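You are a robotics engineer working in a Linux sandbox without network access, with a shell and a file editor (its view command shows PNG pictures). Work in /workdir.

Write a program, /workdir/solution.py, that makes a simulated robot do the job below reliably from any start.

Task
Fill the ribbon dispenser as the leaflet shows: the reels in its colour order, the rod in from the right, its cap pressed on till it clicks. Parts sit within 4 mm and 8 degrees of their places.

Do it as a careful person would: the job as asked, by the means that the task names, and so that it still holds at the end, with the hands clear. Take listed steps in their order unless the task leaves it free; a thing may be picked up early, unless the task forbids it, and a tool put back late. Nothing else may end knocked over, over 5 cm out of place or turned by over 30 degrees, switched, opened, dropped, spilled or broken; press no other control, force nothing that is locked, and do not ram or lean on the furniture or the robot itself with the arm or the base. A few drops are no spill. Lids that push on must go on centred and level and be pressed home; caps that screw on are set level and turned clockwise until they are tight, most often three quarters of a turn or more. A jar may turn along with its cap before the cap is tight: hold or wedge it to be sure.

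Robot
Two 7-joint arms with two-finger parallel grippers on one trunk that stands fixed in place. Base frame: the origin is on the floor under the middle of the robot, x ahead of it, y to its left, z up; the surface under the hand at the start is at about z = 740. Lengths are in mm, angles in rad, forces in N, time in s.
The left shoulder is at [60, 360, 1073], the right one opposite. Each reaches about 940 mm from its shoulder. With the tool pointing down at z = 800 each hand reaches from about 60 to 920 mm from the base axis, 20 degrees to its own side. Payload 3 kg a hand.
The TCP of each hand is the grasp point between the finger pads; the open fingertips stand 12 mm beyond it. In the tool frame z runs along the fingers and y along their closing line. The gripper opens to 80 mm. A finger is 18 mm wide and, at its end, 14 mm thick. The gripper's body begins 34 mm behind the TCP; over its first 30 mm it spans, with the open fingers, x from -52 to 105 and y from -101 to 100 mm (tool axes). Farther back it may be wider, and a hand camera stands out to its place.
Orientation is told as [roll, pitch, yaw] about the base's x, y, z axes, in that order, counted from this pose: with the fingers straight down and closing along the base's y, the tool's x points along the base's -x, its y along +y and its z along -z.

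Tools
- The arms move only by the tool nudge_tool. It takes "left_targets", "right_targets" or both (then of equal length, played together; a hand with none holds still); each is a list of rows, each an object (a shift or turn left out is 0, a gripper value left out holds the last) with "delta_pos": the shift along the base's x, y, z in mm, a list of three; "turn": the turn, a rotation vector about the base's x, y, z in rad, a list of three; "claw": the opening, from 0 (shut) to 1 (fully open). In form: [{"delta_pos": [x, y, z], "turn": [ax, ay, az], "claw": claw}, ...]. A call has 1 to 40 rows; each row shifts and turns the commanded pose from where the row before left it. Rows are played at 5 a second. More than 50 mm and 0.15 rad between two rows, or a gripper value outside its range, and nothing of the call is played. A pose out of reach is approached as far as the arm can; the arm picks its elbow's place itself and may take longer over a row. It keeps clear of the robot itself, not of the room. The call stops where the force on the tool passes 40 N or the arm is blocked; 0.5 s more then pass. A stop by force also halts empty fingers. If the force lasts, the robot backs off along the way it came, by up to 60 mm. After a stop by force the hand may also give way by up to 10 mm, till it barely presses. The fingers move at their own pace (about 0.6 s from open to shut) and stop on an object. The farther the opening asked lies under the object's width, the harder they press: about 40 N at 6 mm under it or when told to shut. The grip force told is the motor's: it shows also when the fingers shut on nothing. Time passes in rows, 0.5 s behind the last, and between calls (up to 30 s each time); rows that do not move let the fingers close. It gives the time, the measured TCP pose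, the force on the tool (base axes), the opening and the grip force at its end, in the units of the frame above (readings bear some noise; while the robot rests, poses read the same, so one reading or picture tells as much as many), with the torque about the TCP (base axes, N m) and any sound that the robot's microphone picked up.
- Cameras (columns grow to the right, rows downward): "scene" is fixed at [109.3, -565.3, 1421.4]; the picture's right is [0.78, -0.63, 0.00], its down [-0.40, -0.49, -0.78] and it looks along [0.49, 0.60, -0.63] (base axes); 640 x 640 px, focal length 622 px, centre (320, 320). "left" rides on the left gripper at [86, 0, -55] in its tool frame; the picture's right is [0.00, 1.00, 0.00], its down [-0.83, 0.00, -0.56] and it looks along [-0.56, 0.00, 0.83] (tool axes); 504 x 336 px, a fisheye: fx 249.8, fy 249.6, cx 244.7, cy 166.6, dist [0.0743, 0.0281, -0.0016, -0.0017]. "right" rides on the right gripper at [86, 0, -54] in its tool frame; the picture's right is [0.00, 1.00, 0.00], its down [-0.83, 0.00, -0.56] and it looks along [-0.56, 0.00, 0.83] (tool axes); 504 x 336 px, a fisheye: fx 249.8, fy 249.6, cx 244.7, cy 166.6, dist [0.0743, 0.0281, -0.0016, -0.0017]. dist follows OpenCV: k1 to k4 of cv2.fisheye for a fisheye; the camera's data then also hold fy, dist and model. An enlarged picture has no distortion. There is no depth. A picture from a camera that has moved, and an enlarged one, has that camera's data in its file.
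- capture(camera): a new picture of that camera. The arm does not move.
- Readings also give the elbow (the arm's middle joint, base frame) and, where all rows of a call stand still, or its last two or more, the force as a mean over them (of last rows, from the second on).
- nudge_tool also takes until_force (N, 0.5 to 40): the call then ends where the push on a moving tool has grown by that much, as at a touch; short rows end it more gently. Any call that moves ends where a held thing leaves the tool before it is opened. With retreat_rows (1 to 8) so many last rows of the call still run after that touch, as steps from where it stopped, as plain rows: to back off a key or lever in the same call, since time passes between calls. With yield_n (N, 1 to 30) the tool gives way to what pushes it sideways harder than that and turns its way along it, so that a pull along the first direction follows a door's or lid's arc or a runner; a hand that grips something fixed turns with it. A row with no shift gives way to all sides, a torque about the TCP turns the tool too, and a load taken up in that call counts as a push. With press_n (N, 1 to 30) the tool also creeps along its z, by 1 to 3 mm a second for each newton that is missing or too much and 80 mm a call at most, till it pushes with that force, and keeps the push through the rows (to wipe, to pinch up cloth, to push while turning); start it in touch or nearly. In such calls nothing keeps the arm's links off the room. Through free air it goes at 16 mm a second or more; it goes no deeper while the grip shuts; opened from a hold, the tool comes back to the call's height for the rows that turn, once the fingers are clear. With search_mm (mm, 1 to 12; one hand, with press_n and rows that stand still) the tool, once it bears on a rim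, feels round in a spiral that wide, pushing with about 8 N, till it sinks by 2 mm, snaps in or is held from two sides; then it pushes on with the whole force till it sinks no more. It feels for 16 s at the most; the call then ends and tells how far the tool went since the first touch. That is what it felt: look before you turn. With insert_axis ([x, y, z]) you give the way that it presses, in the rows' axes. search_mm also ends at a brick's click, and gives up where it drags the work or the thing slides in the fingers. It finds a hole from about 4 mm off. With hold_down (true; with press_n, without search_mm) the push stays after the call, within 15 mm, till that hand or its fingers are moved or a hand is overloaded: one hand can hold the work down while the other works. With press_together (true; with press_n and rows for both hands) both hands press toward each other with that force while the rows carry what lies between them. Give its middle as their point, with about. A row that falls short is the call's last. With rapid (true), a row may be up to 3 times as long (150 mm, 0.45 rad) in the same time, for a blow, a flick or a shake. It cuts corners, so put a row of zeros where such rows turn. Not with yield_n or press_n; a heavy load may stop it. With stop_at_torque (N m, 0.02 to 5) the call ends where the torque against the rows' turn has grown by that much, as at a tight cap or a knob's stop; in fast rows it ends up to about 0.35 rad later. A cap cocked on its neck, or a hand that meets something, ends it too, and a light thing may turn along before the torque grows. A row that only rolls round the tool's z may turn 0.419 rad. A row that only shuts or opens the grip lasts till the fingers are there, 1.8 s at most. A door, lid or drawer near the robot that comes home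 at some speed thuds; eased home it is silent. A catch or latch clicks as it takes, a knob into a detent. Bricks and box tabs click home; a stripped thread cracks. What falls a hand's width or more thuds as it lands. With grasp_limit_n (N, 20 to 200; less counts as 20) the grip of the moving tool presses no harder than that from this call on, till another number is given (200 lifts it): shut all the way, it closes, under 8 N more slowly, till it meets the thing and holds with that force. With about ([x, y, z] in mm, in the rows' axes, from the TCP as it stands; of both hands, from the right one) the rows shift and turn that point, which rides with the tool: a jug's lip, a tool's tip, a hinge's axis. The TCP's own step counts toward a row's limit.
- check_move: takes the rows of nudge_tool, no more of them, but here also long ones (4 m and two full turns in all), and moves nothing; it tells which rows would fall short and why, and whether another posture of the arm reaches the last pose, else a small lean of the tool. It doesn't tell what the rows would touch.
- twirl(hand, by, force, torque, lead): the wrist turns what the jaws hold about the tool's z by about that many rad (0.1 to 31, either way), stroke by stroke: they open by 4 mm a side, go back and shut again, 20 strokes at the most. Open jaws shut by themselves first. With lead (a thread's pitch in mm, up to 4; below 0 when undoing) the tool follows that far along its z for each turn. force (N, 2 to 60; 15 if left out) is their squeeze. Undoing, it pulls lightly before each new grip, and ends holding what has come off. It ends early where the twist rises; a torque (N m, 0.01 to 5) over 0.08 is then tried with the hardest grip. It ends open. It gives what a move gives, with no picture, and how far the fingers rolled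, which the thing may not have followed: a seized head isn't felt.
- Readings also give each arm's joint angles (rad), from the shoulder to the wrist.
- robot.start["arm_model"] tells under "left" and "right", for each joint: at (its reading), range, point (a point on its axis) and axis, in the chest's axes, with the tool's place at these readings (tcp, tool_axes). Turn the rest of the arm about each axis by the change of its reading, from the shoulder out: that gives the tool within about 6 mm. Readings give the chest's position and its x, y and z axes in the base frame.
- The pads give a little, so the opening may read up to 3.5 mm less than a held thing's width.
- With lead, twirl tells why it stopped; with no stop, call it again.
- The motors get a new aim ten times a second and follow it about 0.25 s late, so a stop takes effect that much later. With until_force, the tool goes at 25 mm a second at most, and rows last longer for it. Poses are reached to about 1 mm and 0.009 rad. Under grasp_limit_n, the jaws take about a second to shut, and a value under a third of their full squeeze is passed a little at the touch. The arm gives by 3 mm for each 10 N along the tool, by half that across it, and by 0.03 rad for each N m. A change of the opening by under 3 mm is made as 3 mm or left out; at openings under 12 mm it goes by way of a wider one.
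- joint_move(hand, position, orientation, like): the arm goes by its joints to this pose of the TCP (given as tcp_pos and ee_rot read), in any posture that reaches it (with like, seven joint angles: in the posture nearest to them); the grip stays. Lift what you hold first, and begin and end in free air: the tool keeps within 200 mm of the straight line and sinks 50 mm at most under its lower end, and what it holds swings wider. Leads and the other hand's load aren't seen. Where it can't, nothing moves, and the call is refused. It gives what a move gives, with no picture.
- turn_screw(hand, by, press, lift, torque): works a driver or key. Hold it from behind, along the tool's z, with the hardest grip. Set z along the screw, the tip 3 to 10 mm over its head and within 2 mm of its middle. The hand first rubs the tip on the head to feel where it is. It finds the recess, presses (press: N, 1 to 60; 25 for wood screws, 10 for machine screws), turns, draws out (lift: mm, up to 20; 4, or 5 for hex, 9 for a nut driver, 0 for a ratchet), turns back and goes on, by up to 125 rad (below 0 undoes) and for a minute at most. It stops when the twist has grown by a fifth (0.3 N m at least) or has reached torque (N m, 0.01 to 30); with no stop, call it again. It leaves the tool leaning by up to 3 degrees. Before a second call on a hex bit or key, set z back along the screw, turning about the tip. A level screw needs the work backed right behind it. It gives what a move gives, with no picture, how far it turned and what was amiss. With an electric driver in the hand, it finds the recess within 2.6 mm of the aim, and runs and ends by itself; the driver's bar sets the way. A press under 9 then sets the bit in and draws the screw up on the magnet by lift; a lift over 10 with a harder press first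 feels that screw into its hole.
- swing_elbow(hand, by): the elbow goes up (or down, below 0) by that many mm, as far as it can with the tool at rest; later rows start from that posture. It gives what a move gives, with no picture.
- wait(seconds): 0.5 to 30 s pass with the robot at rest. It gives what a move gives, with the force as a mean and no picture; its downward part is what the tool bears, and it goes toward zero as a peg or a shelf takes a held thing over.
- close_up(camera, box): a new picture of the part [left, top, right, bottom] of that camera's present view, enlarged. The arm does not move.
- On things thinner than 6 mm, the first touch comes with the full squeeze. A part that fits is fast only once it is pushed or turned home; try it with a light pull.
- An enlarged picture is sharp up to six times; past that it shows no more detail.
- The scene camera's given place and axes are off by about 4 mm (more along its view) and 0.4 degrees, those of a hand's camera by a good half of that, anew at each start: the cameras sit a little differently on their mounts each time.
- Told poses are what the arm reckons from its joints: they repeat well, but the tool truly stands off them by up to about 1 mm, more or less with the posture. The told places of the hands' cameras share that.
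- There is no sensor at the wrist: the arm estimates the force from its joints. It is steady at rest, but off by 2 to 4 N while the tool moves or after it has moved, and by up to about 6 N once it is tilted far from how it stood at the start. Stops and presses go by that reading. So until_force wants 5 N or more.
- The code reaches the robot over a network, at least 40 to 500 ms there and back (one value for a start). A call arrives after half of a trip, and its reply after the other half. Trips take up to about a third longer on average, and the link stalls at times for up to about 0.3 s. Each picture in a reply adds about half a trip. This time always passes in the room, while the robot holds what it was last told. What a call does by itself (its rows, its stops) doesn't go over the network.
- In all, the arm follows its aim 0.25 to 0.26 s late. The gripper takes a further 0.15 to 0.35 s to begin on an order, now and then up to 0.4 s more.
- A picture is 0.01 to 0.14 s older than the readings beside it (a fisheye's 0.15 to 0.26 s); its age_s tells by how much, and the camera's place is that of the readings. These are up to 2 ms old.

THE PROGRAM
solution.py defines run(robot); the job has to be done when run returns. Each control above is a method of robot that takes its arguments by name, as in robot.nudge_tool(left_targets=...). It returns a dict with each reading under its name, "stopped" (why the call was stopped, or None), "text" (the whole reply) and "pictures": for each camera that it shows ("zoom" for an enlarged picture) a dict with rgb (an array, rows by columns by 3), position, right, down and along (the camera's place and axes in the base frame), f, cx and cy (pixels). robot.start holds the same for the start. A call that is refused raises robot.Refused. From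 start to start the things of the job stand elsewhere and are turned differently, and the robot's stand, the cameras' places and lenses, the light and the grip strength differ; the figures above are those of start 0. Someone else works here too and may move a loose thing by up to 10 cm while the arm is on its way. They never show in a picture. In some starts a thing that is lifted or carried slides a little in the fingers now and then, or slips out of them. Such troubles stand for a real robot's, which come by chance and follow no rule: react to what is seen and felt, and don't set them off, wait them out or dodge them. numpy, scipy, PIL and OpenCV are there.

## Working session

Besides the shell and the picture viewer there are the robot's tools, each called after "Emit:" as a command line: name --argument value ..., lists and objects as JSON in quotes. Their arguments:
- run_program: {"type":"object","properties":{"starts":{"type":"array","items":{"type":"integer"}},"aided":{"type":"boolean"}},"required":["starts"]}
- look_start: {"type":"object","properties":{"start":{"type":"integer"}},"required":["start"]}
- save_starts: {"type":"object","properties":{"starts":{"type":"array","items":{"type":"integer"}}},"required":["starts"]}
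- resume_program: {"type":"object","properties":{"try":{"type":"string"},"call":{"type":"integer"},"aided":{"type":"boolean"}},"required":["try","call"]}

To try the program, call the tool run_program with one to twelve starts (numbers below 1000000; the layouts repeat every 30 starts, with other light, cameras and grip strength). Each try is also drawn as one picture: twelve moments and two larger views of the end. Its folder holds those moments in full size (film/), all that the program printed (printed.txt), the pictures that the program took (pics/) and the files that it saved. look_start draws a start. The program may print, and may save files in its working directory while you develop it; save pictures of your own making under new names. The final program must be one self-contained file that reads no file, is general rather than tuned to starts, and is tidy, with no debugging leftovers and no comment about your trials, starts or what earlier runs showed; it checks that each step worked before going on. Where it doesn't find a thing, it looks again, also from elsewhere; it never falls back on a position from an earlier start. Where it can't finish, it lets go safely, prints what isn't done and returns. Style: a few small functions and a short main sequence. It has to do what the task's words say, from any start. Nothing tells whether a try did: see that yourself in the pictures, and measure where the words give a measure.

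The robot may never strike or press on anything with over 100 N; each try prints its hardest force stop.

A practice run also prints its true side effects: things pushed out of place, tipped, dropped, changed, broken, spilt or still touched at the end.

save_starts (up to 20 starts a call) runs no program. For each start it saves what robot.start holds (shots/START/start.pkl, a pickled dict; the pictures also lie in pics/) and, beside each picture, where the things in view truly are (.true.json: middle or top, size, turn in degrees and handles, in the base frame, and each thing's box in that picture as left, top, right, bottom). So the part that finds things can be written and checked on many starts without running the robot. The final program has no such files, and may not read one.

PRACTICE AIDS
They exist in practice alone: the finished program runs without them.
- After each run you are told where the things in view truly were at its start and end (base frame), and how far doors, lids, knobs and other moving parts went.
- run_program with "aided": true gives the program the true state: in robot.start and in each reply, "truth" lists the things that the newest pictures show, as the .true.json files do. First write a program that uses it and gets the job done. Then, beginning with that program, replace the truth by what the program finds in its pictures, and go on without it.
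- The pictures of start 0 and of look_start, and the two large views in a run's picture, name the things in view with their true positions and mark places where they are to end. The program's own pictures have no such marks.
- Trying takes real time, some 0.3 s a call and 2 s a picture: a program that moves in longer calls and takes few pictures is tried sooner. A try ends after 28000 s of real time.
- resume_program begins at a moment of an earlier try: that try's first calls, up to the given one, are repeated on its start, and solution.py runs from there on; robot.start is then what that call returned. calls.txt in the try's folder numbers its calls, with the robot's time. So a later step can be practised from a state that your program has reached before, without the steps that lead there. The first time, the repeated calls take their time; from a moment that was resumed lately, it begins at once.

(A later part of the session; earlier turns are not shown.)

```bash
cd /workdir && cat src/p1.py src/p3.py
```

```text
"""Fills the ribbon dispenser: dividers, reels in the leaflet's order, rod, cap.

Lengths are in mm and angles in degrees; a pose is a 4 x 4 matrix in the base frame.
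Things are found by fitting their edges to the pictures of the hands' cameras.
"""
from contextlib import suppress
from itertools import chain, islice, permutations, product

import cv2
import numpy as np
from numpy.linalg import inv, norm
from scipy.ndimage import gaussian_filter1d, grey_dilation, map_coordinates
from scipy.optimize import least_squares
from scipy.spatial import ConvexHull
from scipy.spatial.transform import Rotation


# ---------------------------------------------------------------- geometry

def frame(x=0, y=0, z=0, yaw=0, tilt=0, roll=0):
    pose = np.eye(4)
    pose[:3, :3] = Rotation.from_euler('xyz', [roll, tilt, yaw], degrees=True).as_matrix()
    pose[:3, 3] = x, y, z
    return pose


def figures(pose):
    """The six numbers from which frame makes this pose."""
    turns = np.arctan2(pose[1, 0], pose[0, 0]), -np.arcsin(np.clip(pose[2, 0], -1, 1)), np.arctan2(*pose[2, 1:3])
    return np.r_[pose[:3, 3], np.degrees(turns)]


def steps(start, end, pace):
    """Poses on the way from start to end, at most pace mm and a sixth as many degrees apart."""
    a, b = figures(start), figures(end)
    count = 1 + int(max(norm(b[:3] - a[:3]), 6 * norm(b[3:] - a[3:])) / pace)
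    return [frame(*values) for values in np.linspace(a, b, count + 1)[1:]]


def carried(pose, points):
    return np.asarray(points, float) @ pose[:3, :3].T + pose[:3, 3]


def unit(vectors):
    return vectors / (norm(vectors, axis=-1, keepdims=True) + 1e-9)


def nudged(pose, step, axes=np.eye(3)):
    """The pose shifted by step[:3] and turned about its origin by step[3:], in these axes."""
    result = pose.copy()
    result[:3, 3] += axes @ step[:3]
    if len(step) > 3:
        result[:3, :3] = Rotation.from_rotvec(axes @ step[3:], degrees=True).as_matrix() @ pose[:3, :3]
    return result


def aligned(pose, axis):
    """The pose turned the shortest way so that its y axis lies along this one."""
    normal = np.cross(pose[:3, 1], axis)
    return nudged(pose, np.r_[0, 0, 0, unit(normal) * np.degrees(np.arctan2(norm(normal), pose[:3, 1] @ axis))])


def levelled(pose):
    """The pose with its y axis made exactly upright or level, if it nearly is."""
    axis = unit(pose[:3, 1] * ((0, 0, 1) if abs(pose[2, 1]) > .7 else (1, 1, 0)))
    return aligned(pose, axis) if axis @ pose[:3, 1] > .99 else pose


def unspun(pose):
    """The pose turned about its y axis so that its x axis is level."""
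    x, y, z = pose[:3, 1]
    return frame(*pose[:3, 3], np.degrees(np.arctan2(-x, y)), 0, np.degrees(np.arctan2(z, np.hypot(x, y))))


def block(xs, ys, zs):
    return np.array(list(product(xs, ys, zs)), float)


def lathed(*profile):
    """Corners of a round piece about the y axis, from (y, radius) pairs."""
    turns = np.radians(np.arange(0, 360, 10))
    return np.array([(1.003 * r * np.cos(t), y, 1.003 * r * np.sin(t)) for y, r in profile for t in turns])


def ring(y, radius, facing, z=0):
    """Edge points of a hole or a printed circle on a face that looks along y."""
    turns = np.radians(np.arange(0, 360, 20))
    normal = (0, facing, 0)
    return [((radius * np.cos(t), y, z + radius * np.sin(t)), (-radius * np.sin(t) / 3, 0, radius * np.cos(t) / 3),
             normal, normal) for t in turns]


class Shape:
    """A union of convex pieces, with points along its edges and the two face normals at each."""

    def __init__(self, pieces, rings=(), spacing=4, least=1, grain=3):
        hulls = [ConvexHull(corners) for corners in pieces]
        self.planes = [np.unique(hull.equations.round(5), axis=0) for hull in hulls]
        rows = list(rings)
        for index, hull in enumerate(hulls):
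            others = self.planes[:index] + self.planes[index + 1:]
            rows += [row for row in self.edges(hull, spacing, least)
                     if not any((p[:, :3] @ row[0] + p[:, 3]).max() < .05 for p in others)]
        self.points, self.strokes, self.first, self.second = np.array(rows, float).transpose(1, 0, 2)
        self.sharp = (self.first * self.second).sum(1) < .85
        self.sharp[:len(rings)] = True
        self.pieces, self.corners, self.grain = pieces, np.vstack(pieces), grain
        self.middle = (self.corners.min(0) + self.corners.max(0)) / 2
        self.radius = norm(self.corners - self.middle, axis=1).max()

    @staticmethod
    def edges(hull, spacing, least):
        for i, neighbours in enumerate(hull.neighbors):
            for j in neighbours[neighbours > i]:
                first, second = hull.equations[[i, j], :3]
                if first @ second < .9999:
                    a, b = hull.points[np.intersect1d(hull.simplices[i], hull.simplices[j])]
                    count = max(least, round(norm(b - a) / spacing))
                    for k in range(count):
                        yield a + (b - a) * (k + .5) / count, (b - a) / count, first, second

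    def distance(self, points):
        """How far points (in the shape's frame) are outside it; below 0 inside."""
        return np.min([(points @ p[:, :3].T + p[:, 3]).max(-1) for p in self.planes], axis=0)

    def hides(self, points, eye, margin):
        """Which points the shape, grown by margin, hides from the eye (all in its frame)."""
        hidden = np.zeros(len(points), bool)
        for planes in self.planes:
            start = points @ planes[:, :3].T + planes[:, 3] - margin
            slope = (eye - points) @ planes[:, :3].T + 1e-9
            enter = np.where(slope < 0, -start / slope, 0).max(1)
            hidden |= np.maximum(enter, 0) < np.where(slope > 0, -start / slope, 1).min(1)
        return hidden

    def seen_from(self, eye):
        """Indices of the edge points that show from the eye, and which of them are outline."""
        rays = eye - self.points
        first, second = (self.first * rays).sum(1) > 0, (self.second * rays).sum(1) > 0
        shown = np.flatnonzero((first != second) | (first & second & self.sharp))
        shown = shown[~self.hides(self.points[shown], eye, -.1)]
        return shown, (first != second)[shown]


def apart(shape, pose, other):
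    """How far the shape at one pose sticks out of itself at the other."""
    return shape.distance(carried(inv(other) @ pose, shape.corners)).max()


def clear(bodies, others, margin):
    """Whether all (shape, pose) pairs of one list keep this far from those of the other."""
    for (a, here), (b, there) in product(bodies, others):
        between = inv(there) @ here
        if b.distance(carried(between, a.middle)) < a.radius + margin and (
                b.distance(carried(between, a.points)).min() < margin
                or a.distance(carried(inv(between), b.points)).min() < margin):
            return False
    return True


# ---------------------------------------------------------------- the kit and the hand
# Each part's y axis is the rod's direction when it sits in the box, whose origin is under its floor.

TABLE_HEIGHT, MAT_HEIGHT = 740, 748
SLOTS = 41.25, 13.75, -13.75, -41.25
BAYS = 55, 27.5, 0, -27.5, -55
WALL, AXLE = 75.1, 34

BOX = Shape([block((-37, 37), (s * (WALL - 8), s * WALL), (0, 54)) for s in (1, -1)]
            + [block(xs, (8 - WALL, WALL - 8), (0, z)) for xs, z in (((-37, -29), 26), ((-29, 29), 6), ((29, 37), 42))],
            [row for s in (1, -1) for row in ring(s * WALL, 5, s, AXLE) + ring(s * (WALL - 8), 5, -s, AXLE)],
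            spacing=6, grain=5)
DIVIDER = Shape([np.vstack([block((-x, x), (-2.04, 2.04), (z,))
                            for x, z in ((30.5, -23.5), (32, -22), (32, 14.7), (24, 23.5))])],
                ring(2, 6, 1, 4.5) + ring(-2, 6, -1, 4.5), least=5)
REEL = Shape([lathed((-10, 28), (-8.5, 28)), lathed((-8.5, 26.3), (8.5, 26.3)), lathed((8.5, 28), (10, 28))],
             [row for s in (1, -1) for r in (6.8, 12) for row in ring(10 * s, r, s)])
ROD = Shape([lathed((-9, 8), (-6, 11), (7, 11), (9, 9)), lathed((9, 4), (167, 4), (171, 2))], spacing=6)
CAP = Shape([lathed((-9, 11), (6, 11), (9, 8))], ring(-9, 4, -1))
RAILS = Shape([block((-25, 25), (-7, 7), (-23.5, -11.5))])
STANDS = Shape([block((-9, 9), (y - 4, y + 4), (-16, 1)) for y in (24, 145)])
LEAN = frame(tilt=31)
LEAFLET = Shape([np.vstack([carried(LEAN, block((0,), (-210, 210), (3, 312))), block((185,), (-200, 200), (0,))])],
                spacing=12, grain=9)
BANDS = [carried(LEAN, block((0,), np.arange(-3, 4) - 85 - 20.7 * k, np.arange(40, 65, 3))) for k in range(5)]

# A hand's frame has its origin at the TCP; with the fingers straight down its axes are the base's.
FINGERS = [Shape([np.vstack([block((-9, 9), (0, 14 * s), (-12, 8)), block((-11, 11), (4 * s, 27 * s), (34,))])])
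           for s in (1, -1)]
PALM = Shape([np.vstack([block((-15, 15), (-102, 102), (34,)), block((-30, 30), (-102, 102), (100,))])], spacing=10)
WRIST = Shape([block((28, 50.5), (-14, 14), (41.5, 90)), block((-105, -68), (-16, 16), (50, 90)),
               block((-55, 55), (-75, 75), (100, 240))], spacing=10)


def hand_bodies(hand, gap):
    """The shapes of a hand with their poses; its own camera sees all but the last."""
    return [(FINGERS[0], hand @ frame(y=gap / 2)), (FINGERS[1], hand @ frame(y=-gap / 2)), (PALM, hand), (WRIST, hand)]


# ---------------------------------------------------------------- the arms

class Mishap(Exception):
    """A step went otherwise than planned."""


STILL = {'delta_pos': [0, 0, 0]}


class Arm:
    """One arm with its gripper and camera, and the part that it holds."""

    def __init__(self, robot, name, side):
        self.robot, self.name, self.side = robot, name, side
        self.mount, self.grey, self.held, self.held_gap, self.clicked = np.eye(4), 100, None, 0, False
        self.home = frame(520, 400 * side, 1020)
        self.read(robot.start)
        self.first_view, self.first_pose = View(robot.start['pictures'][name]), self.pose

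    def read(self, reply):
        self.pose = frame(*reply[self.name + '_tcp_pos'], *np.degrees(reply[self.name + '_ee_rot'][::-1]))
        self.gap, self.force = reply[self.name + '_finger_gap'], np.array(reply[self.name + '_contact_force'])
        self.twist = reply[self.name + '_joint angles'][2]
        self.clicked |= any(sound in reply.get('text', '') for sound in ('snap', 'click'))
        if self.held and self.gap < max(1.5, self.held_gap - 8):
            part, self.held = self.held, None
            part.place(part.pose, known=False)
            self.open(self.gap + 15)
            raise Mishap(f'the {part.name} slipped from the fingers')

    def strain(self, hand):
        """How awkward a pose of the hand is for this arm; infinite if it is out of its range or off its side."""
        (yaw, tilt, roll), wrist = figures(hand)[3:], carried(hand, (0, 0, 210))
        reach = norm(wrist - (60, 360 * self.side, 1073))
        inward = self.side * (self.home[1, 3] - np.array([hand[1, 3], wrist[1]]))
        if not (340 < reach < 800 and -135 < yaw * self.side < 110 and -45 < tilt < 70 and abs(roll) < 38
                and -110 < inward.min() and inward.max() < 530):
            return np.inf
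        return ((reach - 560) / 170) ** 4 + (yaw / 60) ** 2 + (tilt / 40) ** 2 + (roll / 5) ** 2

    def rows(self, poses, pace):
        """Rows that lead through the poses, with a short rest at each."""
        rows, last = [], self.pose
        for end in poses:
            for pose in steps(last, end, pace):
                turn = Rotation.from_matrix(pose[:3, :3] @ last[:3, :3].T).as_rotvec()
                rows.append({'delta_pos': (pose - last)[:3, 3].tolist(), 'turn': turn.tolist()})
                last = pose
            rows.append(STILL)
        return rows

    def reaches(self, *poses):
        reply = self.robot.check_move(**{self.name + '_targets': self.rows(poses, 150)})
        return not reply.get(self.name + ' hand would fall short')

    def play(self, rows, **options):
        for first in range(0, len(rows), 40):
            reply = self.robot.nudge_tool(**{self.name + '_targets': rows[first:first + 40]}, **options)
            self.read(reply)
            if reply['stopped']:
                break
        return reply

    def move(self, *poses, pace=35):
        stopped = self.play(self.rows(poses, pace) + [STILL])['stopped']
        if stopped or apart(FINGERS[0], self.pose, poses[-1]) > 6:
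            raise Mishap(stopped or f'the {self.name} hand fell short')

    def go_home(self):
        """Rises and swings home joint by joint, which also brings a strayed elbow back over the shoulder."""
        self.move(frame(z=max(0, self.home[2, 3] - self.pose[2, 3])) @ self.pose)
        self.read(self.robot.joint_move(hand=self.name, position=self.home[:3, 3].tolist(), orientation=[0, 0, 0],
                                        like=[0, 0, 0, 2.3, 0, .9, 0]))

    def aim(self, hand, point=(0, 0, 0)):
        """Makes a short move that brings a point of the hand's frame exactly to its place."""
        self.move(hand, pace=10)
        for _ in range(3):
            error = carried(hand, point) - carried(self.pose, point)
            if norm(error) < .5:
                break
            self.move(nudged(self.pose, .7 * error))

    def feel(self, hand, pace, force=8):
        """Moves slowly to a pose, or up to a touch; tells how far is left."""
        reply = self.play(self.rows([hand], pace), until_force=force)
        return norm((hand - self.pose)[:3, 3]) if reply['stopped'] else 0

    def open(self, gap):
        self.play([{'claw': min(1, gap / 80)}, STILL, STILL])

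    def look(self, points=None):
        """The camera's whole view, or a close-up of these points."""
        if points is None:
            picture = self.robot.capture(camera=self.name)['pictures'][self.name]
        else:
            size = np.array(self.first_view.image.shape[1::-1])
            pixels = np.clip(self.pixels(points), 0, size)
            half = np.clip(.6 * np.ptp(pixels, axis=0).max() + 12, 42, size.min() / 2)
            middle = np.clip((pixels.min(0) + pixels.max(0)) / 2, half, size - half)
            box = [round(value) for value in (*(middle - half), *(middle + half))]
            picture = self.robot.close_up(camera=self.name, box=box)['pictures']['zoom']
        return View(picture, self.mount, self.grey, hand_bodies(self.pose, self.gap)[:-1])

    def pixels(self, points):
        return self.first_view.pixels(carried(self.first_pose @ inv(self.pose), points))

    def sees(self, point):
        """Whether a point is near the camera and well inside its view."""
        return (norm(point - self.pose[:3, 3]) < 150
                and (abs(self.pixels(point) - (250, 150)) < (130, 110)).all())
```

```bash
cd /workdir && grep -n "blocked\|INJECT\|MISHAP\|FALLEN" runs/032_start134/log.txt | cut -c1-300; cat ov.py; cat src/shim.py
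```

```text
69:[114 t186 cpu22] INJECT divider row 3 of 11 hand in box frame [-85.9  41.2  68.3] []
70:[116 t191 cpu22] MISHAP in fit the divider slipped from the fingers
76:[138 t224 cpu43] FALLEN True [-103.8   65.5    1.9  179.5    0.5  -90.5] err [0.2 0.4 0.5] (y-155.0 t90)
173:[268 t474 cpu47] nudge_tool ['right_targets'] stopped in row 3 (right hand): the arm was blocked; the commanded pose is now the measured one ('right', [545.0, -222.0, 869.5], [1.3, 2.9, -0.8], 66.3)
174:[268 t474 cpu47] MISHAP in locate stopped in row 3 (right hand): the arm was blocked; the commanded pose is now the measured one
175:[268 t474 cpu47] MISHAP in fit stopped in row 3 (right hand): the arm was blocked; the commanded pose is now the measured one
176:[268 t474 cpu47] PRINT Mishap: stopped in row 3 (right hand): the arm was blocked; the commanded pose is now the measured one
248:[373 t661 cpu50] INJECT green reel row 5 of 9 hand in box frame [ -0.4  -0.1 122.2] []
249:[375 t667 cpu50] MISHAP in fit the green reel slipped from the fingers
254:[396 t698 cpu68] FALLEN False [ 0.  -0.3 93.5  0.4 -0.3  0.2] err [ 1.9 -0.5 60.3] (y-180.0 t90)
262:[454 t793 cpu73] MISHAP in locate the green reel cannot be found
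263:[454 t793 cpu73] MISHAP in fit the green reel cannot be found
"""ov.py RUN n n n ... : overlays of logged fits"""
import sys,pickle,glob,json
from dev import save,load
exec(open('/workdir/final.py').read())
np.set_printoptions(precision=2,suppress=True,linewidth=200)
def fits(run): return pickle.load(open(glob.glob(f'/workdir/runs/{run}/fits.pkl')[0],'rb'))
def picfile(run,n):
    d=glob.glob(f'/workdir/runs/{run}')[0]
    calls=[int(l.split()[0]) for l in open(d+'/calls.txt') if l.split()[-1] in('capture','close_up')]
    files=sorted((f for f in glob.glob(d+'/pics/*.png') if '/000_' not in f),key=lambda f:int(f.split('/')[-1].split('_')[0]))
    return files[calls.index(n)]
def viewof(run,f):
    v=View(load(picfile(run,f['n'])),f['mount'],f['grey'],[(eval(a),b) for a,b in f['hand']]); return v
def bod(f): return [(eval(a),b) for a,b in f['bodies']]
def draw(view,shape,pose,bodies=(),k=1,tint='white'):
    im=cv2.resize(view.lens['rgb'],None,fx=k,fy=k,interpolation=cv2.INTER_CUBIC)
    e=Edges(view,shape,tint,pose,bodies)
    for u,o in zip((e.pixels+.5)*k-.5,e.outline): cv2.circle(im,tuple((u*16).astype(int)),16,(0,255,0) if o else (255,0,255),-1,cv2.LINE_AA,4)
    return im
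if __name__=='__main__':
    run=sys.argv[1]; F=fits(run); ims=[]
    for n in map(int,sys.argv[2:]):
        ff=[f for f in F if f['n']==n]
        if not ff: ims.append(load(picfile(run,n))['rgb']); continue
        f=ff[-1]; im=draw(viewof(run,f),eval(f['shape']),f['p'],bod(f))
        cv2.putText(im,'%d %s %.2f'%(n,f['shape'],f['q']),(4,16),0,.55,(255,0,0),2); ims.append(im)
    save(ims,'/workdir/v/m.png',3)


# ======================= dev shim
import sys as _sys, time as _time, os as _os, pickle as _pk, builtins as _bi, traceback as _tb
np.set_printoptions(precision=1, suppress=True, linewidth=250)
_log = open('log.txt', 'w', buffering=1); _st = dict(t=0, truth=[], n=0, pic=0, bench=None); _t0 = _time.time()
def L(*a): _bi.print('[%d t%.0f cpu%.0f]' % (_st['n'], _st['t'], _time.process_time()), *a, file=_log)
def print(*a): L('PRINT', *a); _bi.print(*a)
_moves = []; _rng = np.random.default_rng(int(_time.time() * 1e6) % 2**31)
class _R:
    def __init__(s, r): s.r = r; s.start = r.start; s.Refused = r.Refused
    def __getattr__(s, k):
        def f(**kw):
            b = _st['bench']
            if k == 'nudge_tool' and b and _st.get('travel'):
                for arm in b.arms:
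                    p = arm.held; key = arm.name + '_targets'
                    if p and key in kw and not getattr(p, 'dropped', 0) and len(kw[key]) > 5 and _rng.random() < INJECT.get(p.name.split()[-1] + ('' if p.name[-4:] != 'reel' or arm.gap < 30 else 'flat'), 0):
                        p.dropped = 1; rows = kw[key]; i = _rng.integers(0, len(rows) - 3)
                        r = s.r.nudge_tool(**{key: rows[:i] + [dict(rows[i], claw=min(1, (arm.gap + 8) / 80))] + rows[i + 1:i + 3]}); _st['n'] += 1
                        L('INJECT', p.name, 'row', i, 'of', len(rows), 'hand in box frame', carried(inv(b.box.pose), r[arm.name + '_tcp_pos']), [l for l in r['text'].split('\n') if 'heard' in l])
                        kw = {key: [{'claw': 0}] + 4 * [STILL]}
            r = getattr(s.r, k)(**kw); _st['n'] += 1; _st['t'] = r.get('t', _st['t'])
            for h in ('left', 'right'):
                if k == 'nudge_tool' and h + '_targets' in kw: _moves.append((_st['n'], h, kw[h + '_targets'], r[h + '_tcp_pos'], r[h + '_ee_rot'], r['stopped'], 'until_force' in kw, r[h + '_contact_force'], r[h + '_finger_gap'], r[h + '_elbow'], r[h + '_joint angles']))
            if k == 'joint_move': L('untwist', kw['hand'], [m[10] for m in _moves if m[1] == kw['hand']][-1], r[kw['hand'] + '_joint angles'], r['stopped'])
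            if INJECT.get('deaf'): r['text'] = r['text'].replace('snap', 'xxx').replace('click', 'xxx')
            if r.get('truth'): _st['truth'] = r['truth']
            if k in ('capture', 'close_up'): _st['pic'] = _st['n']
            x = [l for l in r['text'].split('\n') if any(w in l for w in ('heard', 'stopped', 'reach', 'short')) and 'every row is in reach' not in l]
            if x: L(k, [a for a in kw if 'targets' in a], ' | '.join(y[:110] for y in x), *[(h, r.get(h + '_tcp_pos'), r.get(h + '_contact_force'), r.get(h + '_finger_gap')) for h in ('left', 'right') if h + '_targets' in kw])
            return r
        return f
_NM = {BOX: 'ribbon dispenser', LEAFLET: 'ribbon dispenser leaflet', ROD: 'wooden rod', CAP: 'end cap', DIVIDER: 'divider', REEL: 'ribbon reel'}
def _err(shape, pose):
    c = carried(pose, shape.middle); T = [t for t in _st['truth'] if t['name'] == _NM[shape]]
    if not T: return ''
    t = min(T, key=lambda t: norm(c - t['centre'])); return 'err %s (y%s t%s)' % (c - t['centre'], t['yaw'], t['tilt'])
_fits = []; _refine = refine; _saved = []
def refine(view, shape, tint, pose, spread, bodies=(), axes=np.eye(3)):
    p, q = _refine(view, shape, tint, pose, spread, bodies, axes); _fits.append((view, shape, tint, pose, p, q, spread, list(bodies), axes)); return p, q
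def _report(tag):
    if not _fits: return
    view, shape, tint, p0, p, q, spread, bodies, axes = max(_fits, key=lambda f: f[5]); n = getattr(view, 'n', 0)
    L(tag, 'pic', n, _NM[shape].split()[-1], tint, 'q', ' '.join('%.2f' % f[5] for f in _fits[:1] + sorted(_fits[1:], key=lambda f: -f[5])[:3]), 'at', figures(p), 'moved %.1f' % apart(shape, p, p0), _err(shape, p))
    names = {id(v): k for k, v in globals().items() if isinstance(v, Shape)}; names.update({id(f): 'FINGERS[%d]' % k for k, f in enumerate(FINGERS)})
    _saved.append(dict(tag=tag, n=n, shape=names[id(shape)], tint=tint, p0=_fits[0][3], p=p, q=q, spread=_fits[0][6], axes=axes, mount=inv(view.told) @ view.camera, grey=view.grey0,
                       bodies=[(names[id(a)], b) for a, b in bodies], hand=[(names[id(a)], b) for a, b in view.bodies], truth=_st['truth']))
    _fits.clear()
_look = Arm.look
def _look2(s, *a):
    _report('fit'); v = _look(s, *a); v.n = _st['pic']; v.grey0 = s.grey; return v
Arm.look = _look2
def _wrap(owner, name, before=None, after=None):
    f = owner[name] if isinstance(owner, dict) else getattr(owner, name)
    def g(*a, **k):
        if before: before(*a)
        try: r = f(*a, **k)
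        except Mishap as m:
            _report(name); L('MISHAP in', name, m); raise
        if after: after(r, *a)
        return r
    owner.__setitem__(name, g) if isinstance(owner, dict) else setattr(owner, name, g)
G = globals()
_wrap(Bench, 'watch', after=lambda r, b, arm, part: _report('watch ' + arm.name + (' ok' if r else ' FAIL')))
_wrap(Bench, 'likenesses', after=lambda r, b, v, part, *a: (_report('search') if len(a) < 2 or a[1] > 30 else None))
_wrap(Bench, 'find_fallen', after=lambda r, b, part: (_fits.clear(), L('FALLEN', r, figures(inv(b.box.pose) @ part.pose), _err(part.shape, part.pose))))
_tumbles = tumbles; _cases = []
def tumbles(views, bodies, mat, shape, tint, near):
    names = {id(v): k for k, v in globals().items() if isinstance(v, Shape)}; names.update({id(f): 'FINGERS[%d]' % k for k, f in enumerate(FINGERS)})
    _cases.append(dict(views=[dict(n=v.n, mount=inv(v.told) @ v.camera, grey=v.grey0, hand=[(names[id(a)], b) for a, b in v.bodies]) for v in views], bodies=[(names[id(a)], b) for a, b in bodies], shape=names[id(shape)], tint=tint, near=near, mat=mat.corners, truth=_st['truth']))
    _pk.dump(_cases, open('cases.pkl', 'wb'))
    return _tumbles(views, bodies, mat, shape, tint, near)
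_wrap(Bench, 'locate', before=lambda b, part, *a: L('locate', part.name))
_wrap(Bench, '__init__', after=lambda r, b, *a: _st.update(bench=b))
_wrap(G, 'check_hold', after=lambda r, b, arm: (_report('hold'), L('  grip', figures(inv(arm.held.local)), 'gap', arm.gap)))
_wrap(G, 'calibrate', after=lambda r, b, arm: (_report('fit'), L('mount', arm.name, figures(arm.mount), 'grey', arm.grey, 'box', figures(b.box.pose))))
_wrap(G, 'read_order', after=lambda r, b: L('order', r))
_wrap(G, 'mat_in', after=lambda r, v: L('mat', r.corners[::2, :2].tolist()))
def _names():
    names = {id(v): k for k, v in globals().items() if isinstance(v, Shape)}; return names
_states = []
def _state(b, part, goal):
    _states.append(dict(n=_st['n'], parts=[(p.pose, p.known, p.carrier is b.box) for p in b.parts], part=b.parts.index(part), goal=goal, mat=b.mat.corners,
        holders=[(_names()[id(a)], p) for a, p in b.holders], arms=[(a.pose, a.home, a.gap) for a in b.arms]))
    _pk.dump(_states, open('states.pkl', 'wb'))
_wrap(G, 'plan', before=_state, after=lambda r, b, part, goal: L('PLAN', part.name, r[0].name, 'hand', figures(hand_for(b, part, part.pose, r[1])[0]), 'to', figures(r[2] @ r[1]), 'final' if r[2] is goal else 'regrasp', 'w %.0f' % part.width(r[1])))
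_wrap(G, 'take', after=lambda r, b, arm, part, grip: L('took', part.name, 'gap', arm.gap, figures(arm.pose)))
_wrap(G, 'release', before=lambda arm, *a: (_report('fit'), L('release', figures(arm.pose), 'F', arm.force)))
_wrap(G, 'fit', after=lambda r, b, part, seat, f: L('SEATED', part.name, figures(part.local), 'apart %.1f' % apart(part.shape, part.local, seat)))
_wrap(G, 'squeeze', after=lambda r, b, step: L('squeeze', step, *[(a.pose[:3, 3], a.force) for a in b.arms]))
_wrap(Arm, 'aim', after=lambda r, arm, hand, point=(0, 0, 0): L('  aim', carried(arm.pose, point) - carried(hand, point), figures(inv(hand) @ arm.pose)[3:]))
_wrap(Arm, 'feel', after=lambda r, arm, hand, *a: L('  feel left %.1f' % r, (arm.pose - hand)[:3, 3], 'F', arm.force))
_travel = Bench.travel
def _travel2(*a):
    _st['travel'] = 1
    try: return _travel(*a)
    finally: _st['travel'] = 0
Bench.travel = _travel2
_fit0 = fit
def fit(bench, part, *a):
    if STOP and STOP in part.name: raise KeyboardInterrupt
    try: return _fit0(bench, part, *a)
    except Mishap as m:
        if 'cannot be found' in str(m) and QUICK: raise KeyboardInterrupt
        raise
_wrap(G, 'watch_rod', after=lambda r, *a: _report('rod'))
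def _resume(robot):
    import re
    name, k = RESUME; st = _pk.load(open(f'/workdir/runs/{name}/states.pkl', 'rb'))[k]
    robot.start = dict(robot.start, pictures={h: robot.capture(camera=h)['pictures'][h] for h in ('left', 'right')})
    b = Bench(robot)
    for p, (pose, known, inbox) in zip(b.parts, st['parts']): p.place(pose, b.box if inbox else None, known)
    b.mat = Shape([st['mat']], spacing=2000); b.holders = [(eval(a), p) for a, p in st['holders']]
    text = open(f'/workdir/runs/{name}/log.txt').read()
    for a, (pose, home, gap) in zip(b.arms, st['arms']):
        m = re.search(r'mount %s \[(.*?)\] grey \[(.*?)\]' % a.name, text)
        a.home, a.mount, a.grey = home, frame(*map(float, m[1].split())), np.array(m[2].split(), float)
    b.active = max(b.arms, key=lambda a: norm(a.pose - a.home))
    part = b.parts[st['part']]; part.handled = True
    step = {b.rod: thread_in, b.cap: press_on}.get(part, lower_in); seat = inv(b.box.pose) @ st['goal']
    persist(b, 2, lambda: fit(b, part, seat, step))
_run = _resume if globals().get('RESUME') else run
def run(robot):
    try: _run(_R(robot))
    except KeyboardInterrupt: pass
    except BaseException:
        L(_tb.format_exc()); raise
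    finally:
        L('END real %.0f' % (_time.time() - _t0)); _pk.dump(_moves, open('moves.pkl', 'wb')); _pk.dump(_saved, open('fits.pkl', 'wb'))
```

```bash
cd /workdir && sed -n 160,185p runs/032_start134/log.txt | cut -c1-300; python3 ov.py 032_start134 376 $(awk '$1>=377 && $1<=396 && ($NF=="capture"||$NF=="close_up"){print $1}' runs/032_start134/calls.txt); sed -n 372,398p runs/032_start134/calls.txt; ls runs/032_start134
```

```text
[253 t445 cpu47] untwist left [0.384, 0.26, 0.265, 1.84, 0.094, 1.26, 0.609] [-0.089, -0.152, -0.155, 2.384, -0.028, 0.909, -0.225] None
[254 t445 cpu47] PLAN red reel right hand [ 583.5 -194.8  765.1   -0.7  -28.     0. ] to [ 545.6 -223.2  777.1  -30.    62.     0. ] regrasp w 56
[257 t451 cpu47] watch right ok pic 257 reel red q 0.86 at [ 584.3 -194.6  758.4  -90.5    0.    90. ] moved 0.3 err [-0.7  0.4  0.4] (y-90.0 t0)
[258 t452 cpu47]   aim [0.1 0.  0.2] [-0.2 -0.2 -0.1]
[259 t456 cpu47]   feel left 0.0 [0.2 0.1 0.1] F [1.7 1.3 1.4]
[260 t457 cpu47]   aim [ 0.2  0.1 -0. ] [0.3 0.3 0. ]
[261 t459 cpu47] took red reel gap 55.2 [ 583.4 -194.4  764.7   -0.4  -27.7   -0.1]
[263 t465 cpu47] hold pic 263 reel red q 0.75 at [ 540.6 -219.9  796.2 -120.2    0.1    0.2] moved 0.5 err [0.6 0.1 0.2] (y-120.0 t90)
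[263 t465 cpu47]   grip [ 0.1  5.9  1.3 90.6 62.3  0.6] gap 55.2
[265 t470 cpu47] nudge_tool ['right_targets'] stopped in row 16 (right hand): the force on the tool changed by as much as was asked; the commanded pose now  ('right', [545.2, -223.0, 778.0], [-0.9, 4.1, 2.8], 55.2)
[265 t470 cpu47]   feel left 5.6 [0.1 0.  5.6] F [-0.9  4.1  2.8]
[265 t470 cpu47] release [ 545.2 -223.   778.   -29.8   62.3    0.1] F [-0.9  4.1  2.8]
[267 t473 cpu47] locate red reel
[268 t474 cpu47] nudge_tool ['right_targets'] stopped in row 3 (right hand): the arm was blocked; the commanded pose is now the measured one ('right', [545.0, -222.0, 869.5], [1.3, 2.9, -0.8], 66.3)
[268 t474 cpu47] MISHAP in locate stopped in row 3 (right hand): the arm was blocked; the commanded pose is now the measured one
[268 t474 cpu47] MISHAP in fit stopped in row 3 (right hand): the arm was blocked; the commanded pose is now the measured one
[268 t474 cpu47] PRINT Mishap: stopped in row 3 (right hand): the arm was blocked; the commanded pose is now the measured one
[268 t474 cpu47] locate red reel
[270 t479 cpu47] untwist right [-0.716, 0.719, 0.962, 1.665, 0.194, 1.826, 0.853] [0.037, -0.194, 0.042, 2.429, 0.016, 0.906, 0.07] None
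[273 t482 cpu47] watch right ok pic 273 reel red q 0.85 at [ 538.3 -221.2  776.7 -120.    -1.3    0. ] moved 2.0 err [-0.7 -0.2  0.7] (y-120.0 t90)
[274 t482 cpu47] PLAN red reel right hand [ 538.3 -221.2  804.7   60.     0.    -0. ] to [510.  129.9 810.8  -0.   -0.    0. ] final w 20
[277 t488 cpu47] watch right ok pic 277 reel red q 0.87 at [ 538.3 -221.3  776.8   60.    -0.9   -0.1] moved 0.2 err [-0.7 -0.3  0.8] (y-120.0 t90)
[280 t492 cpu47]   aim [ 0.3  0.2 -0. ] [0.3 0.2 0.1]
[281 t496 cpu47]   feel left 0.0 [ 0.1 -0.3  0.2] F [1.7 0.2 2.1]
[282 t497 cpu47]   aim [ 0.1  0.2 -0.1] [ 0.2 -0.1  0.2]
[283 t499 cpu47] took red reel gap 19.5 [ 538.4 -221.1  804.8   60.2   -0.1    0.3]
372 660.6 s nudge_tool
373 663.2 s nudge_tool
374 665.3 s nudge_tool
375 666.9 s nudge_tool
376 667.1 s close_up
377 667.3 s check_move
378 672.2 s nudge_tool
379 672.4 s capture
380 672.6 s check_move
381 675.8 s nudge_tool
382 676.0 s capture
383 676.2 s check_move
384 679.7 s nudge_tool
385 679.8 s capture
386 680.0 s check_move
387 683.5 s nudge_tool
388 683.7 s capture
389 683.9 s check_move
390 687.5 s nudge_tool
391 687.7 s capture
392 689.4 s nudge_tool
393 692.4 s joint_move
394 692.6 s check_move
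395 698.4 s nudge_tool
396 698.5 s capture
397 716.9 s capture
398 717.3 s check_move
calls.txt
cases.pkl
film
film.png
fits.pkl
log.txt
moves.pkl
pics
printed.txt
solution.py
states.pkl
```

View /workdir/v/m.png

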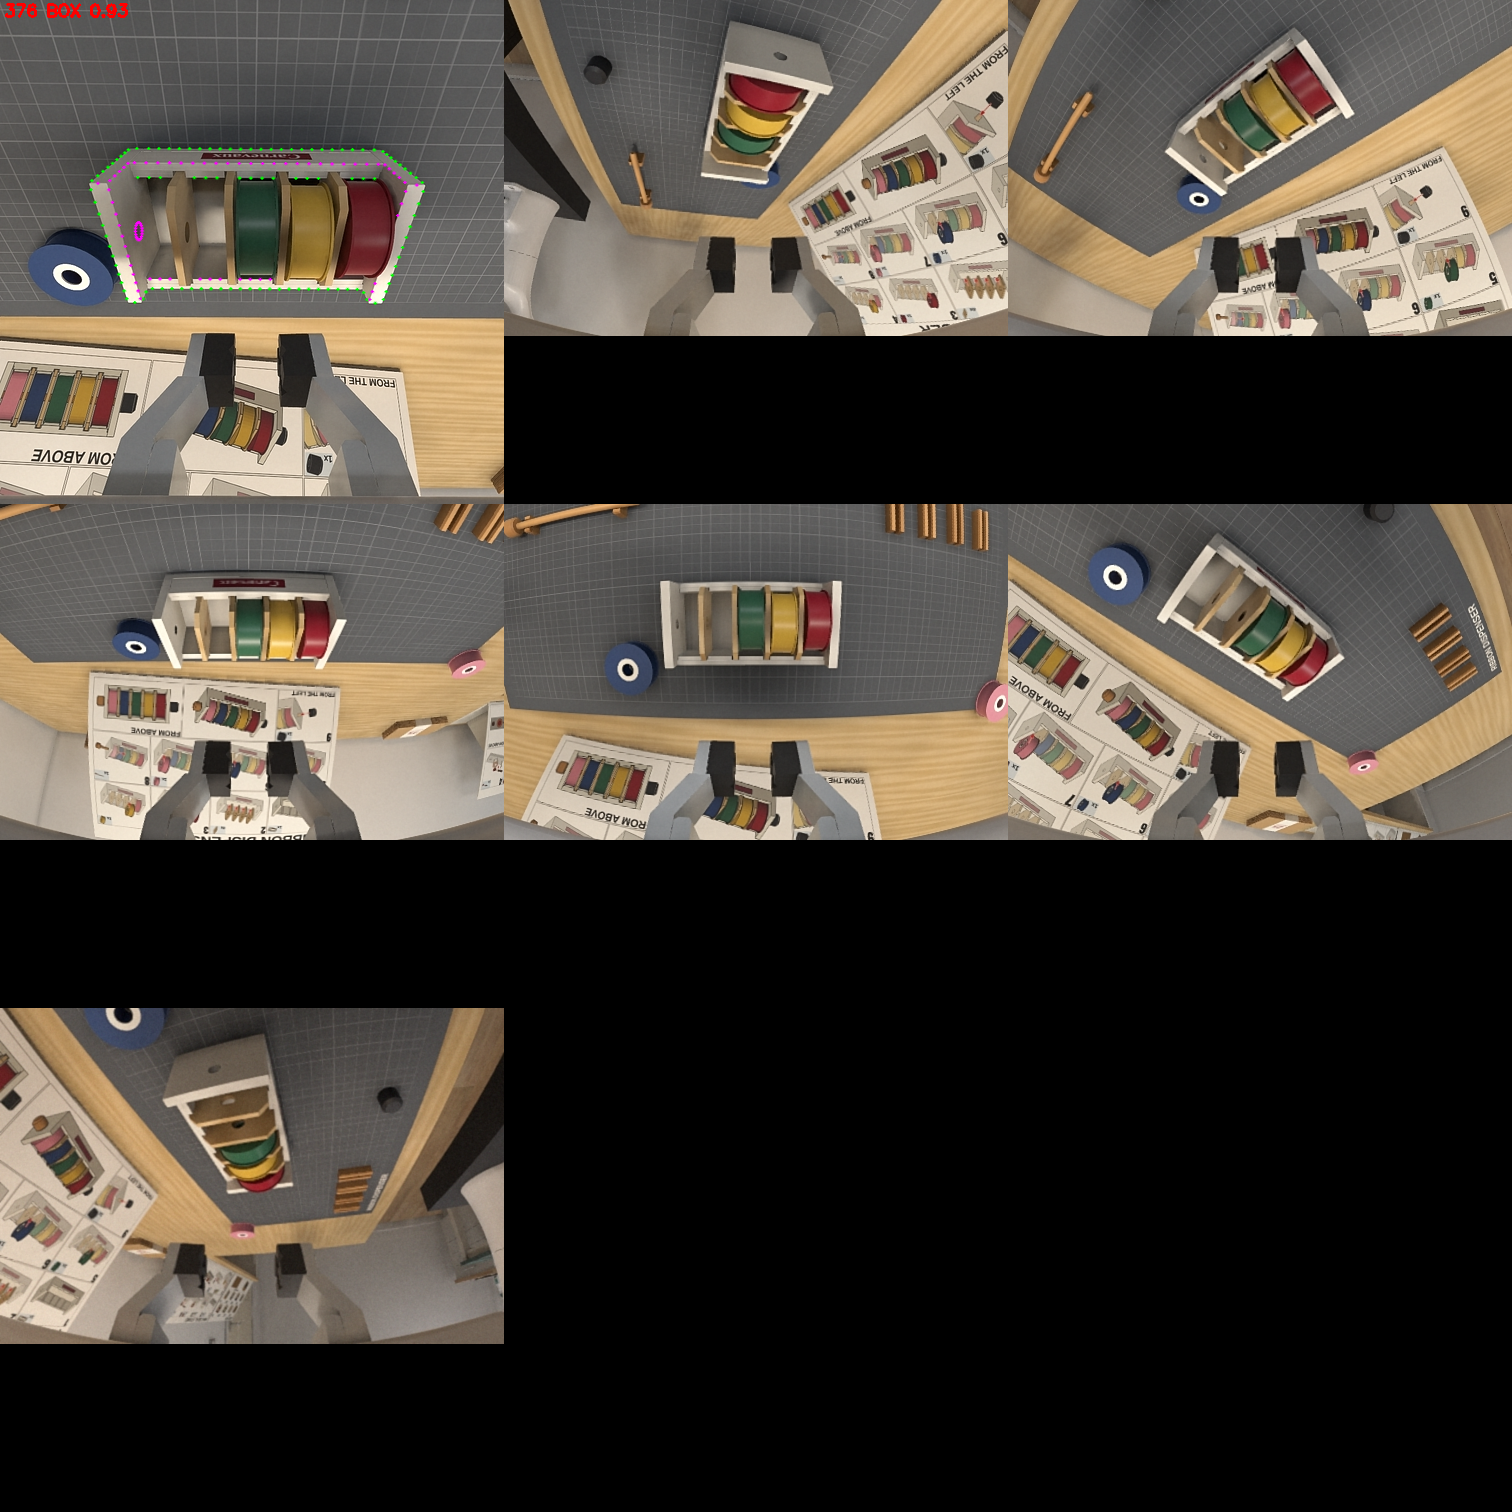

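```bash
cd /workdir && grep -l cases.pkl t*.py; cat ed.py; cat $(grep -l cases.pkl t*.py | tail -1); ls runs/*/cases.pkl | wc -l
```

```text
t20.py
def sub(path, old, new, count=1):
    s=open(path).read()
    assert s.count(old)>=1, (path, old)
    open(path,'w').write(s.replace(old,new,count))
def cut(path, start, end, new):
    s=open(path).read(); a=s.index(start); b=s.index(end,a) if end else len(s)
    open(path,'w').write(s[:a]+new+s[b:])
"""t20.py RUN... : redo find_fallen offline"""
import sys,time
from ov import *
def cases(run):
    for c in pickle.load(open(f'/workdir/runs/{run}/cases.pkl','rb')):
        yield c,[viewof(run,v) for v in c['views']],[(eval(a),b) for a,b in c['bodies']]
def matof(c,bodies):
    if 'mat' in c: return Shape([c['mat']],spacing=2000)
    bx,by=[b for a,b in bodies if a is BOX][0][:2,3]
    return Shape([block((bx-190,bx+110),(by-350,by+350),(0,2000))],spacing=2000)
if __name__=='__main__':
    ims=[]
    for arg in sys.argv[1:]:
        run,k=arg.split(':'); c,views,bodies=list(cases(run))[int(k)]; shape=eval(c['shape']); tint=c['tint']
        t=time.time(); P=tumbles(views,bodies,matof(c,bodies),shape,tint,c['near']); print(arg,len(views),'views, t %.1f'%(time.time()-t))
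        fits=[]
        for pose in P:
            p0=pose
            for view, width in zip(2 * views, np.geomspace(3, .5, 2 * len(views))):
                pose = refine(view, shape, tint, pose, width * np.array((1, 1, 1, 2, 2, 2)), bodies)[0]
            q=[Edges(view, shape, tint, pose, bodies).quality() for view in views]; fits.append((np.mean(q),pose))
            print('  ',figures(p0),figures(pose),np.array(q))
        best=max(fits,key=lambda f:f[0])[1]
        ims+=[draw(v,shape,best,bodies,tint=tint) for v in views[:3]]
    save(ims,'/workdir/v/m.png',3)
56
```

```bash
cd /workdir && grep -n -B12 -A12 "fingers missed" runs/032_start121/log.txt | cut -c1-220 | head -60; grep -n -B8 -A6 "MISHAP in take the cap" runs/032_start126/log.txt | cut -c1-220
```

```text
250-[378 t601 cpu30] release [600.8  48.5 822.4  -0.1 -20.5  -0.5] F [ 0.  -0.8  0.7]
251-[381 t605 cpu30] locate dispenser
252-[382 t605 cpu30] watch right ok pic 382 dispenser white q 0.90 at [611.1  76.  747.5  -0.4  -0.   -0. ] moved 0.3 err [ 0.1 -1.  -0.5] (y-90.0 t0)
253-[382 t605 cpu30] locate blue reel
254-[383 t605 cpu30] watch right ok pic 383 reel blue q 0.63 at [608.9  47.8 783.1  -0.1  11.2  -0.5] moved 2.5 err [-2.1 -2.2  1.1] (y0.0 t90)
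255-[383 t605 cpu30] SEATED blue reel [  0.  -27.5  34.    0.   -0.    0. ] apart 0.0
256-[385 t610 cpu30] untwist right [1.162, 0.295, -0.557, 1.963, -0.108, 0.646, 0.728] [0.049, -0.194, 0.031, 2.431, 0.014, 0.902, 0.073] None
257-[386 t610 cpu30] PLAN pink reel left hand [681.  360.4 765.3  -0.6 -28.    0. ] to [546.5 360.  777.1  -0.   62.    0. ] regrasp w 56
258-[389 t616 cpu31] watch left ok pic 389 reel pink q 0.84 at [681.8 360.6 758.9 -92.4   0.1  90.1] moved 0.4 err [-0.2  2.6  0.9] (y-151.0 t0)
259-[390 t617 cpu31]   aim [-0.1  0.1 -0.3] [ 0.1 -0.3  0.3]
260-[391 t620 cpu31]   feel left 0.0 [-0.1 -0.3 -0.8] F [-1.8  1.   0.7]
261-[392 t622 cpu31]   aim [-0.  -0.   0.3] [-0.  -0.1 -0.2]
262:[394 t626 cpu31] MISHAP in take the fingers missed the pink reel
263:[394 t626 cpu31] MISHAP in fit the fingers missed the pink reel
264:[394 t626 cpu31] PRINT Mishap: the fingers missed the pink reel
265-[394 t626 cpu31] locate pink reel
266-[395 t626 cpu31] watch left FAIL pic 395 reel pink q 0.11 at [681.3 359.8 758.6 -88.6   0.1  86.4] moved 2.1 err [83.3 29.8  0.6] (y-148.0 t0)
267-[398 t629 cpu31] watch left FAIL pic 398 reel pink q 0.00 at [682.  359.4 760.6 -90.7  -1.3  89.6] moved 2.5 err [84.  29.4  2.6] (y-148.0 t0)
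268-[401 t632 cpu31] watch left FAIL pic 401 reel pink q 0.00 at [682.5 360.6 759.4 -90.8  -3.4  94.5] moved 3.2 err [84.5 30.6  1.4] (y-148.0 t0)
269-[404 t636 cpu31] watch left FAIL pic 404 reel pink q 0.00 at [681.2 363.  761.8 -91.1   4.2  87.3] moved 5.3 err [83.2 33.   3.8] (y-148.0 t0)
270-[407 t640 cpu31] watch left ok pic 407 dispenser white q 0.86 at [611.7  78.8 748.4  -0.1   0.    0. ] moved 3.0 err [0.7 1.8 0.4] (y-90.0 t0)
271-[425 t662 cpu51] FALLEN True [-14.3 253.   10.6  -8.   -0.  -89.6] err [-0.   1.8  1. ] (y-148.0 t0)
272-[426 t662 cpu51] PLAN pink reel left hand [597.2 332.4 765.5 -38.1 -28.    0. ] to [565.6 323.2 777.1  30.   62.    0. ] regrasp w 56
273-[429 t689 cpu51] watch left ok pic 429 reel pink q 0.86 at [ 597.4  332.6  758.8 -126.4    0.2   90.1] moved 1.1 err [-0.6  2.6  0.8] (y-148.0 t0)
274-[430 t691 cpu51]   aim [-0.1 -0.   0.4] [ 0.3 -0.1 -0.4]
275-[431 t694 cpu51]   feel left 0.0 [0.2 0.1 0.3] F [0.2 0.5 0.1]
276-[432 t695 cpu51]   aim [ 0.2 -0.   0.4] [-0.4  0.2  0.1]
363-[543 t981 cpu57] watch right ok pic 543 dispenser white q 0.92 at [ 564.9 -119.9  748.2    0.5    0.    -0.1] moved 0.9 err [-0.1  0.1  0.2] (y-90.0 t0)
364-[543 t981 cpu57] locate rod
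365-[544 t981 cpu57] watch right ok pic 544 rod wood q 0.91 at [ 565.2 -203.6  782.2    0.6   -0.1    2. ] moved 5.9 err [-0.6  1.3  4.1] (y-180.0 t90)
366-[544 t981 cpu57] SEATED rod [  0.  -84.1  34.    0.   -0.    0. ] apart 0.0
367-[546 t987 cpu57] untwist right [-0.024, 0.01, 0.105, 2.281, 0.948, 1.026, 1.051] [-0.229, -0.112, -0.117, 2.339, -0.016, 0.915, -0.339] None
368-[547 t987 cpu57] PLAN cap left hand [ 392.3 -103.5  764.9    0.8  -29.    -0. ] to [564.1 -28.4 782.2  90.5  61.    0. ] final w 22
369-[550 t992 cpu57] watch left FAIL pic 550 cap black q 0.08 0.24 0.22 0.18 at [ 366.2 -113.5  752.3 -161.3  -21.9    4.6] moved 2.8 err [-41.8  41.5  -4.7] (y144.0 t0)
370-[552 t995 cpu57] watch left FAIL pic 552 cap black q 0.19 0.24 0.22 0.11 at [ 397.1 -100.1  763.5  133.3    3.    10.3] moved 6.0 err [-10.9  54.9   6.5] (y144.0 t0)
371:[552 t995 cpu57] MISHAP in take the cap has moved
372-[552 t995 cpu57] MISHAP in fit the cap has moved
373-[552 t995 cpu57] PRINT Mishap: the cap has moved
374-[552 t995 cpu57] locate cap
375-[553 t995 cpu58] watch left FAIL pic 553 cap black q 0.23 0.21 0.18 0.17 at [ 393.1 -102.1  757.4  -91.2    3.7   98.8] moved 2.9 err [-14.9  52.9   0.4] (y144.0 t0)
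376-[556 t999 cpu58] watch left FAIL pic 556 cap black q 0.09 0.28 0.27 0.24 at [ 378.3 -129.6  769.5  -72.7   -1.1   -6.7] moved 12.1 err [-29.7  25.4  12.5] (y144.0 t0)
377-[559 t1003 cpu58] watch left FAIL pic 559 cap black q 0.12 at [ 393.6 -105.   755.6  -88.8   -1.6   92.2] moved 2.4 err [-14.4  50.   -1.4] (y144.0 t0)
--
390-[600 t1098 cpu79] nudge_tool ['left_targets'] stopped in row 15 (left hand): the force on the tool changed by as much as was asked; the commanded pose now l ('left', [419.9, -114.5, 766.7], [-0.5, -1.5, -0.4], 21.0)
391-[600 t1098 cpu79]   feel left 7.3 [-0.5 -0.7  7.2] F [-0.5 -1.5 -0.4]
392-[600 t1098 cpu79] release [ 419.9 -114.5  766.7   88.3  -30.9    0.1] F [-0.5 -1.5 -0.4]
393-[602 t1101 cpu79] locate cap
394-[603 t1101 cpu79] watch left ok pic 603 cap black q 0.90 at [ 416.9 -101.1  760.3   -1.4   22.     0.3] moved 3.6 err [-0.1  3.9  1.3] (y178.0 t90)
395-[605 t1108 cpu79] untwist left [1.939, 1.23, -1.56, 1.468, 0.733, 1.813, 1.943] [0.126, -0.175, 0.054, 2.409, 0.014, 0.908, 0.171] None
396-[606 t1108 cpu79] PLAN cap left hand [417.1 -93.6 764.2  88.4  45.    0. ] to [564.9 -27.9 785.8  90.3  45.    0. ] final w 22
397-[609 t1117 cpu80] watch left ok pic 609 cap black q 0.55 0.79 0.50 0.48 at [ 416.9 -104.5  760.9  178.2   -5.3   -0.6] moved 2.3 err [-0.1  0.5  1.9] (y178.0 t90)
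398:[609 t1117 cpu80] MISHAP in take the cap has moved
399-[609 t1117 cpu80] MISHAP in fit the cap has moved
400-[609 t1117 cpu80] PRINT Mishap: the cap has moved
401-[609 t1117 cpu80] locate cap
402-[610 t1117 cpu80] watch left ok pic 610 cap black q 0.78 at [ 417.  -104.5  760.9   -1.6   18.8 -179.3] moved 0.2 err [-0.   0.5  1.9] (y178.0 t90)
403-[611 t1117 cpu81] PLAN cap left hand [ 418.5 -104.6  775.9   -1.8    5.8    0. ] to [421.3 -99.3 773.9  28.2   5.8   0. ] regrasp w 18
404-[614 t1126 cpu81] watch left ok pic 614 cap black q 0.91 at [ 416.4 -104.2  760.6  178.3  -26.9   -0.1] moved 0.7 err [-0.6  0.8  1.6] (y178.0 t90)
```

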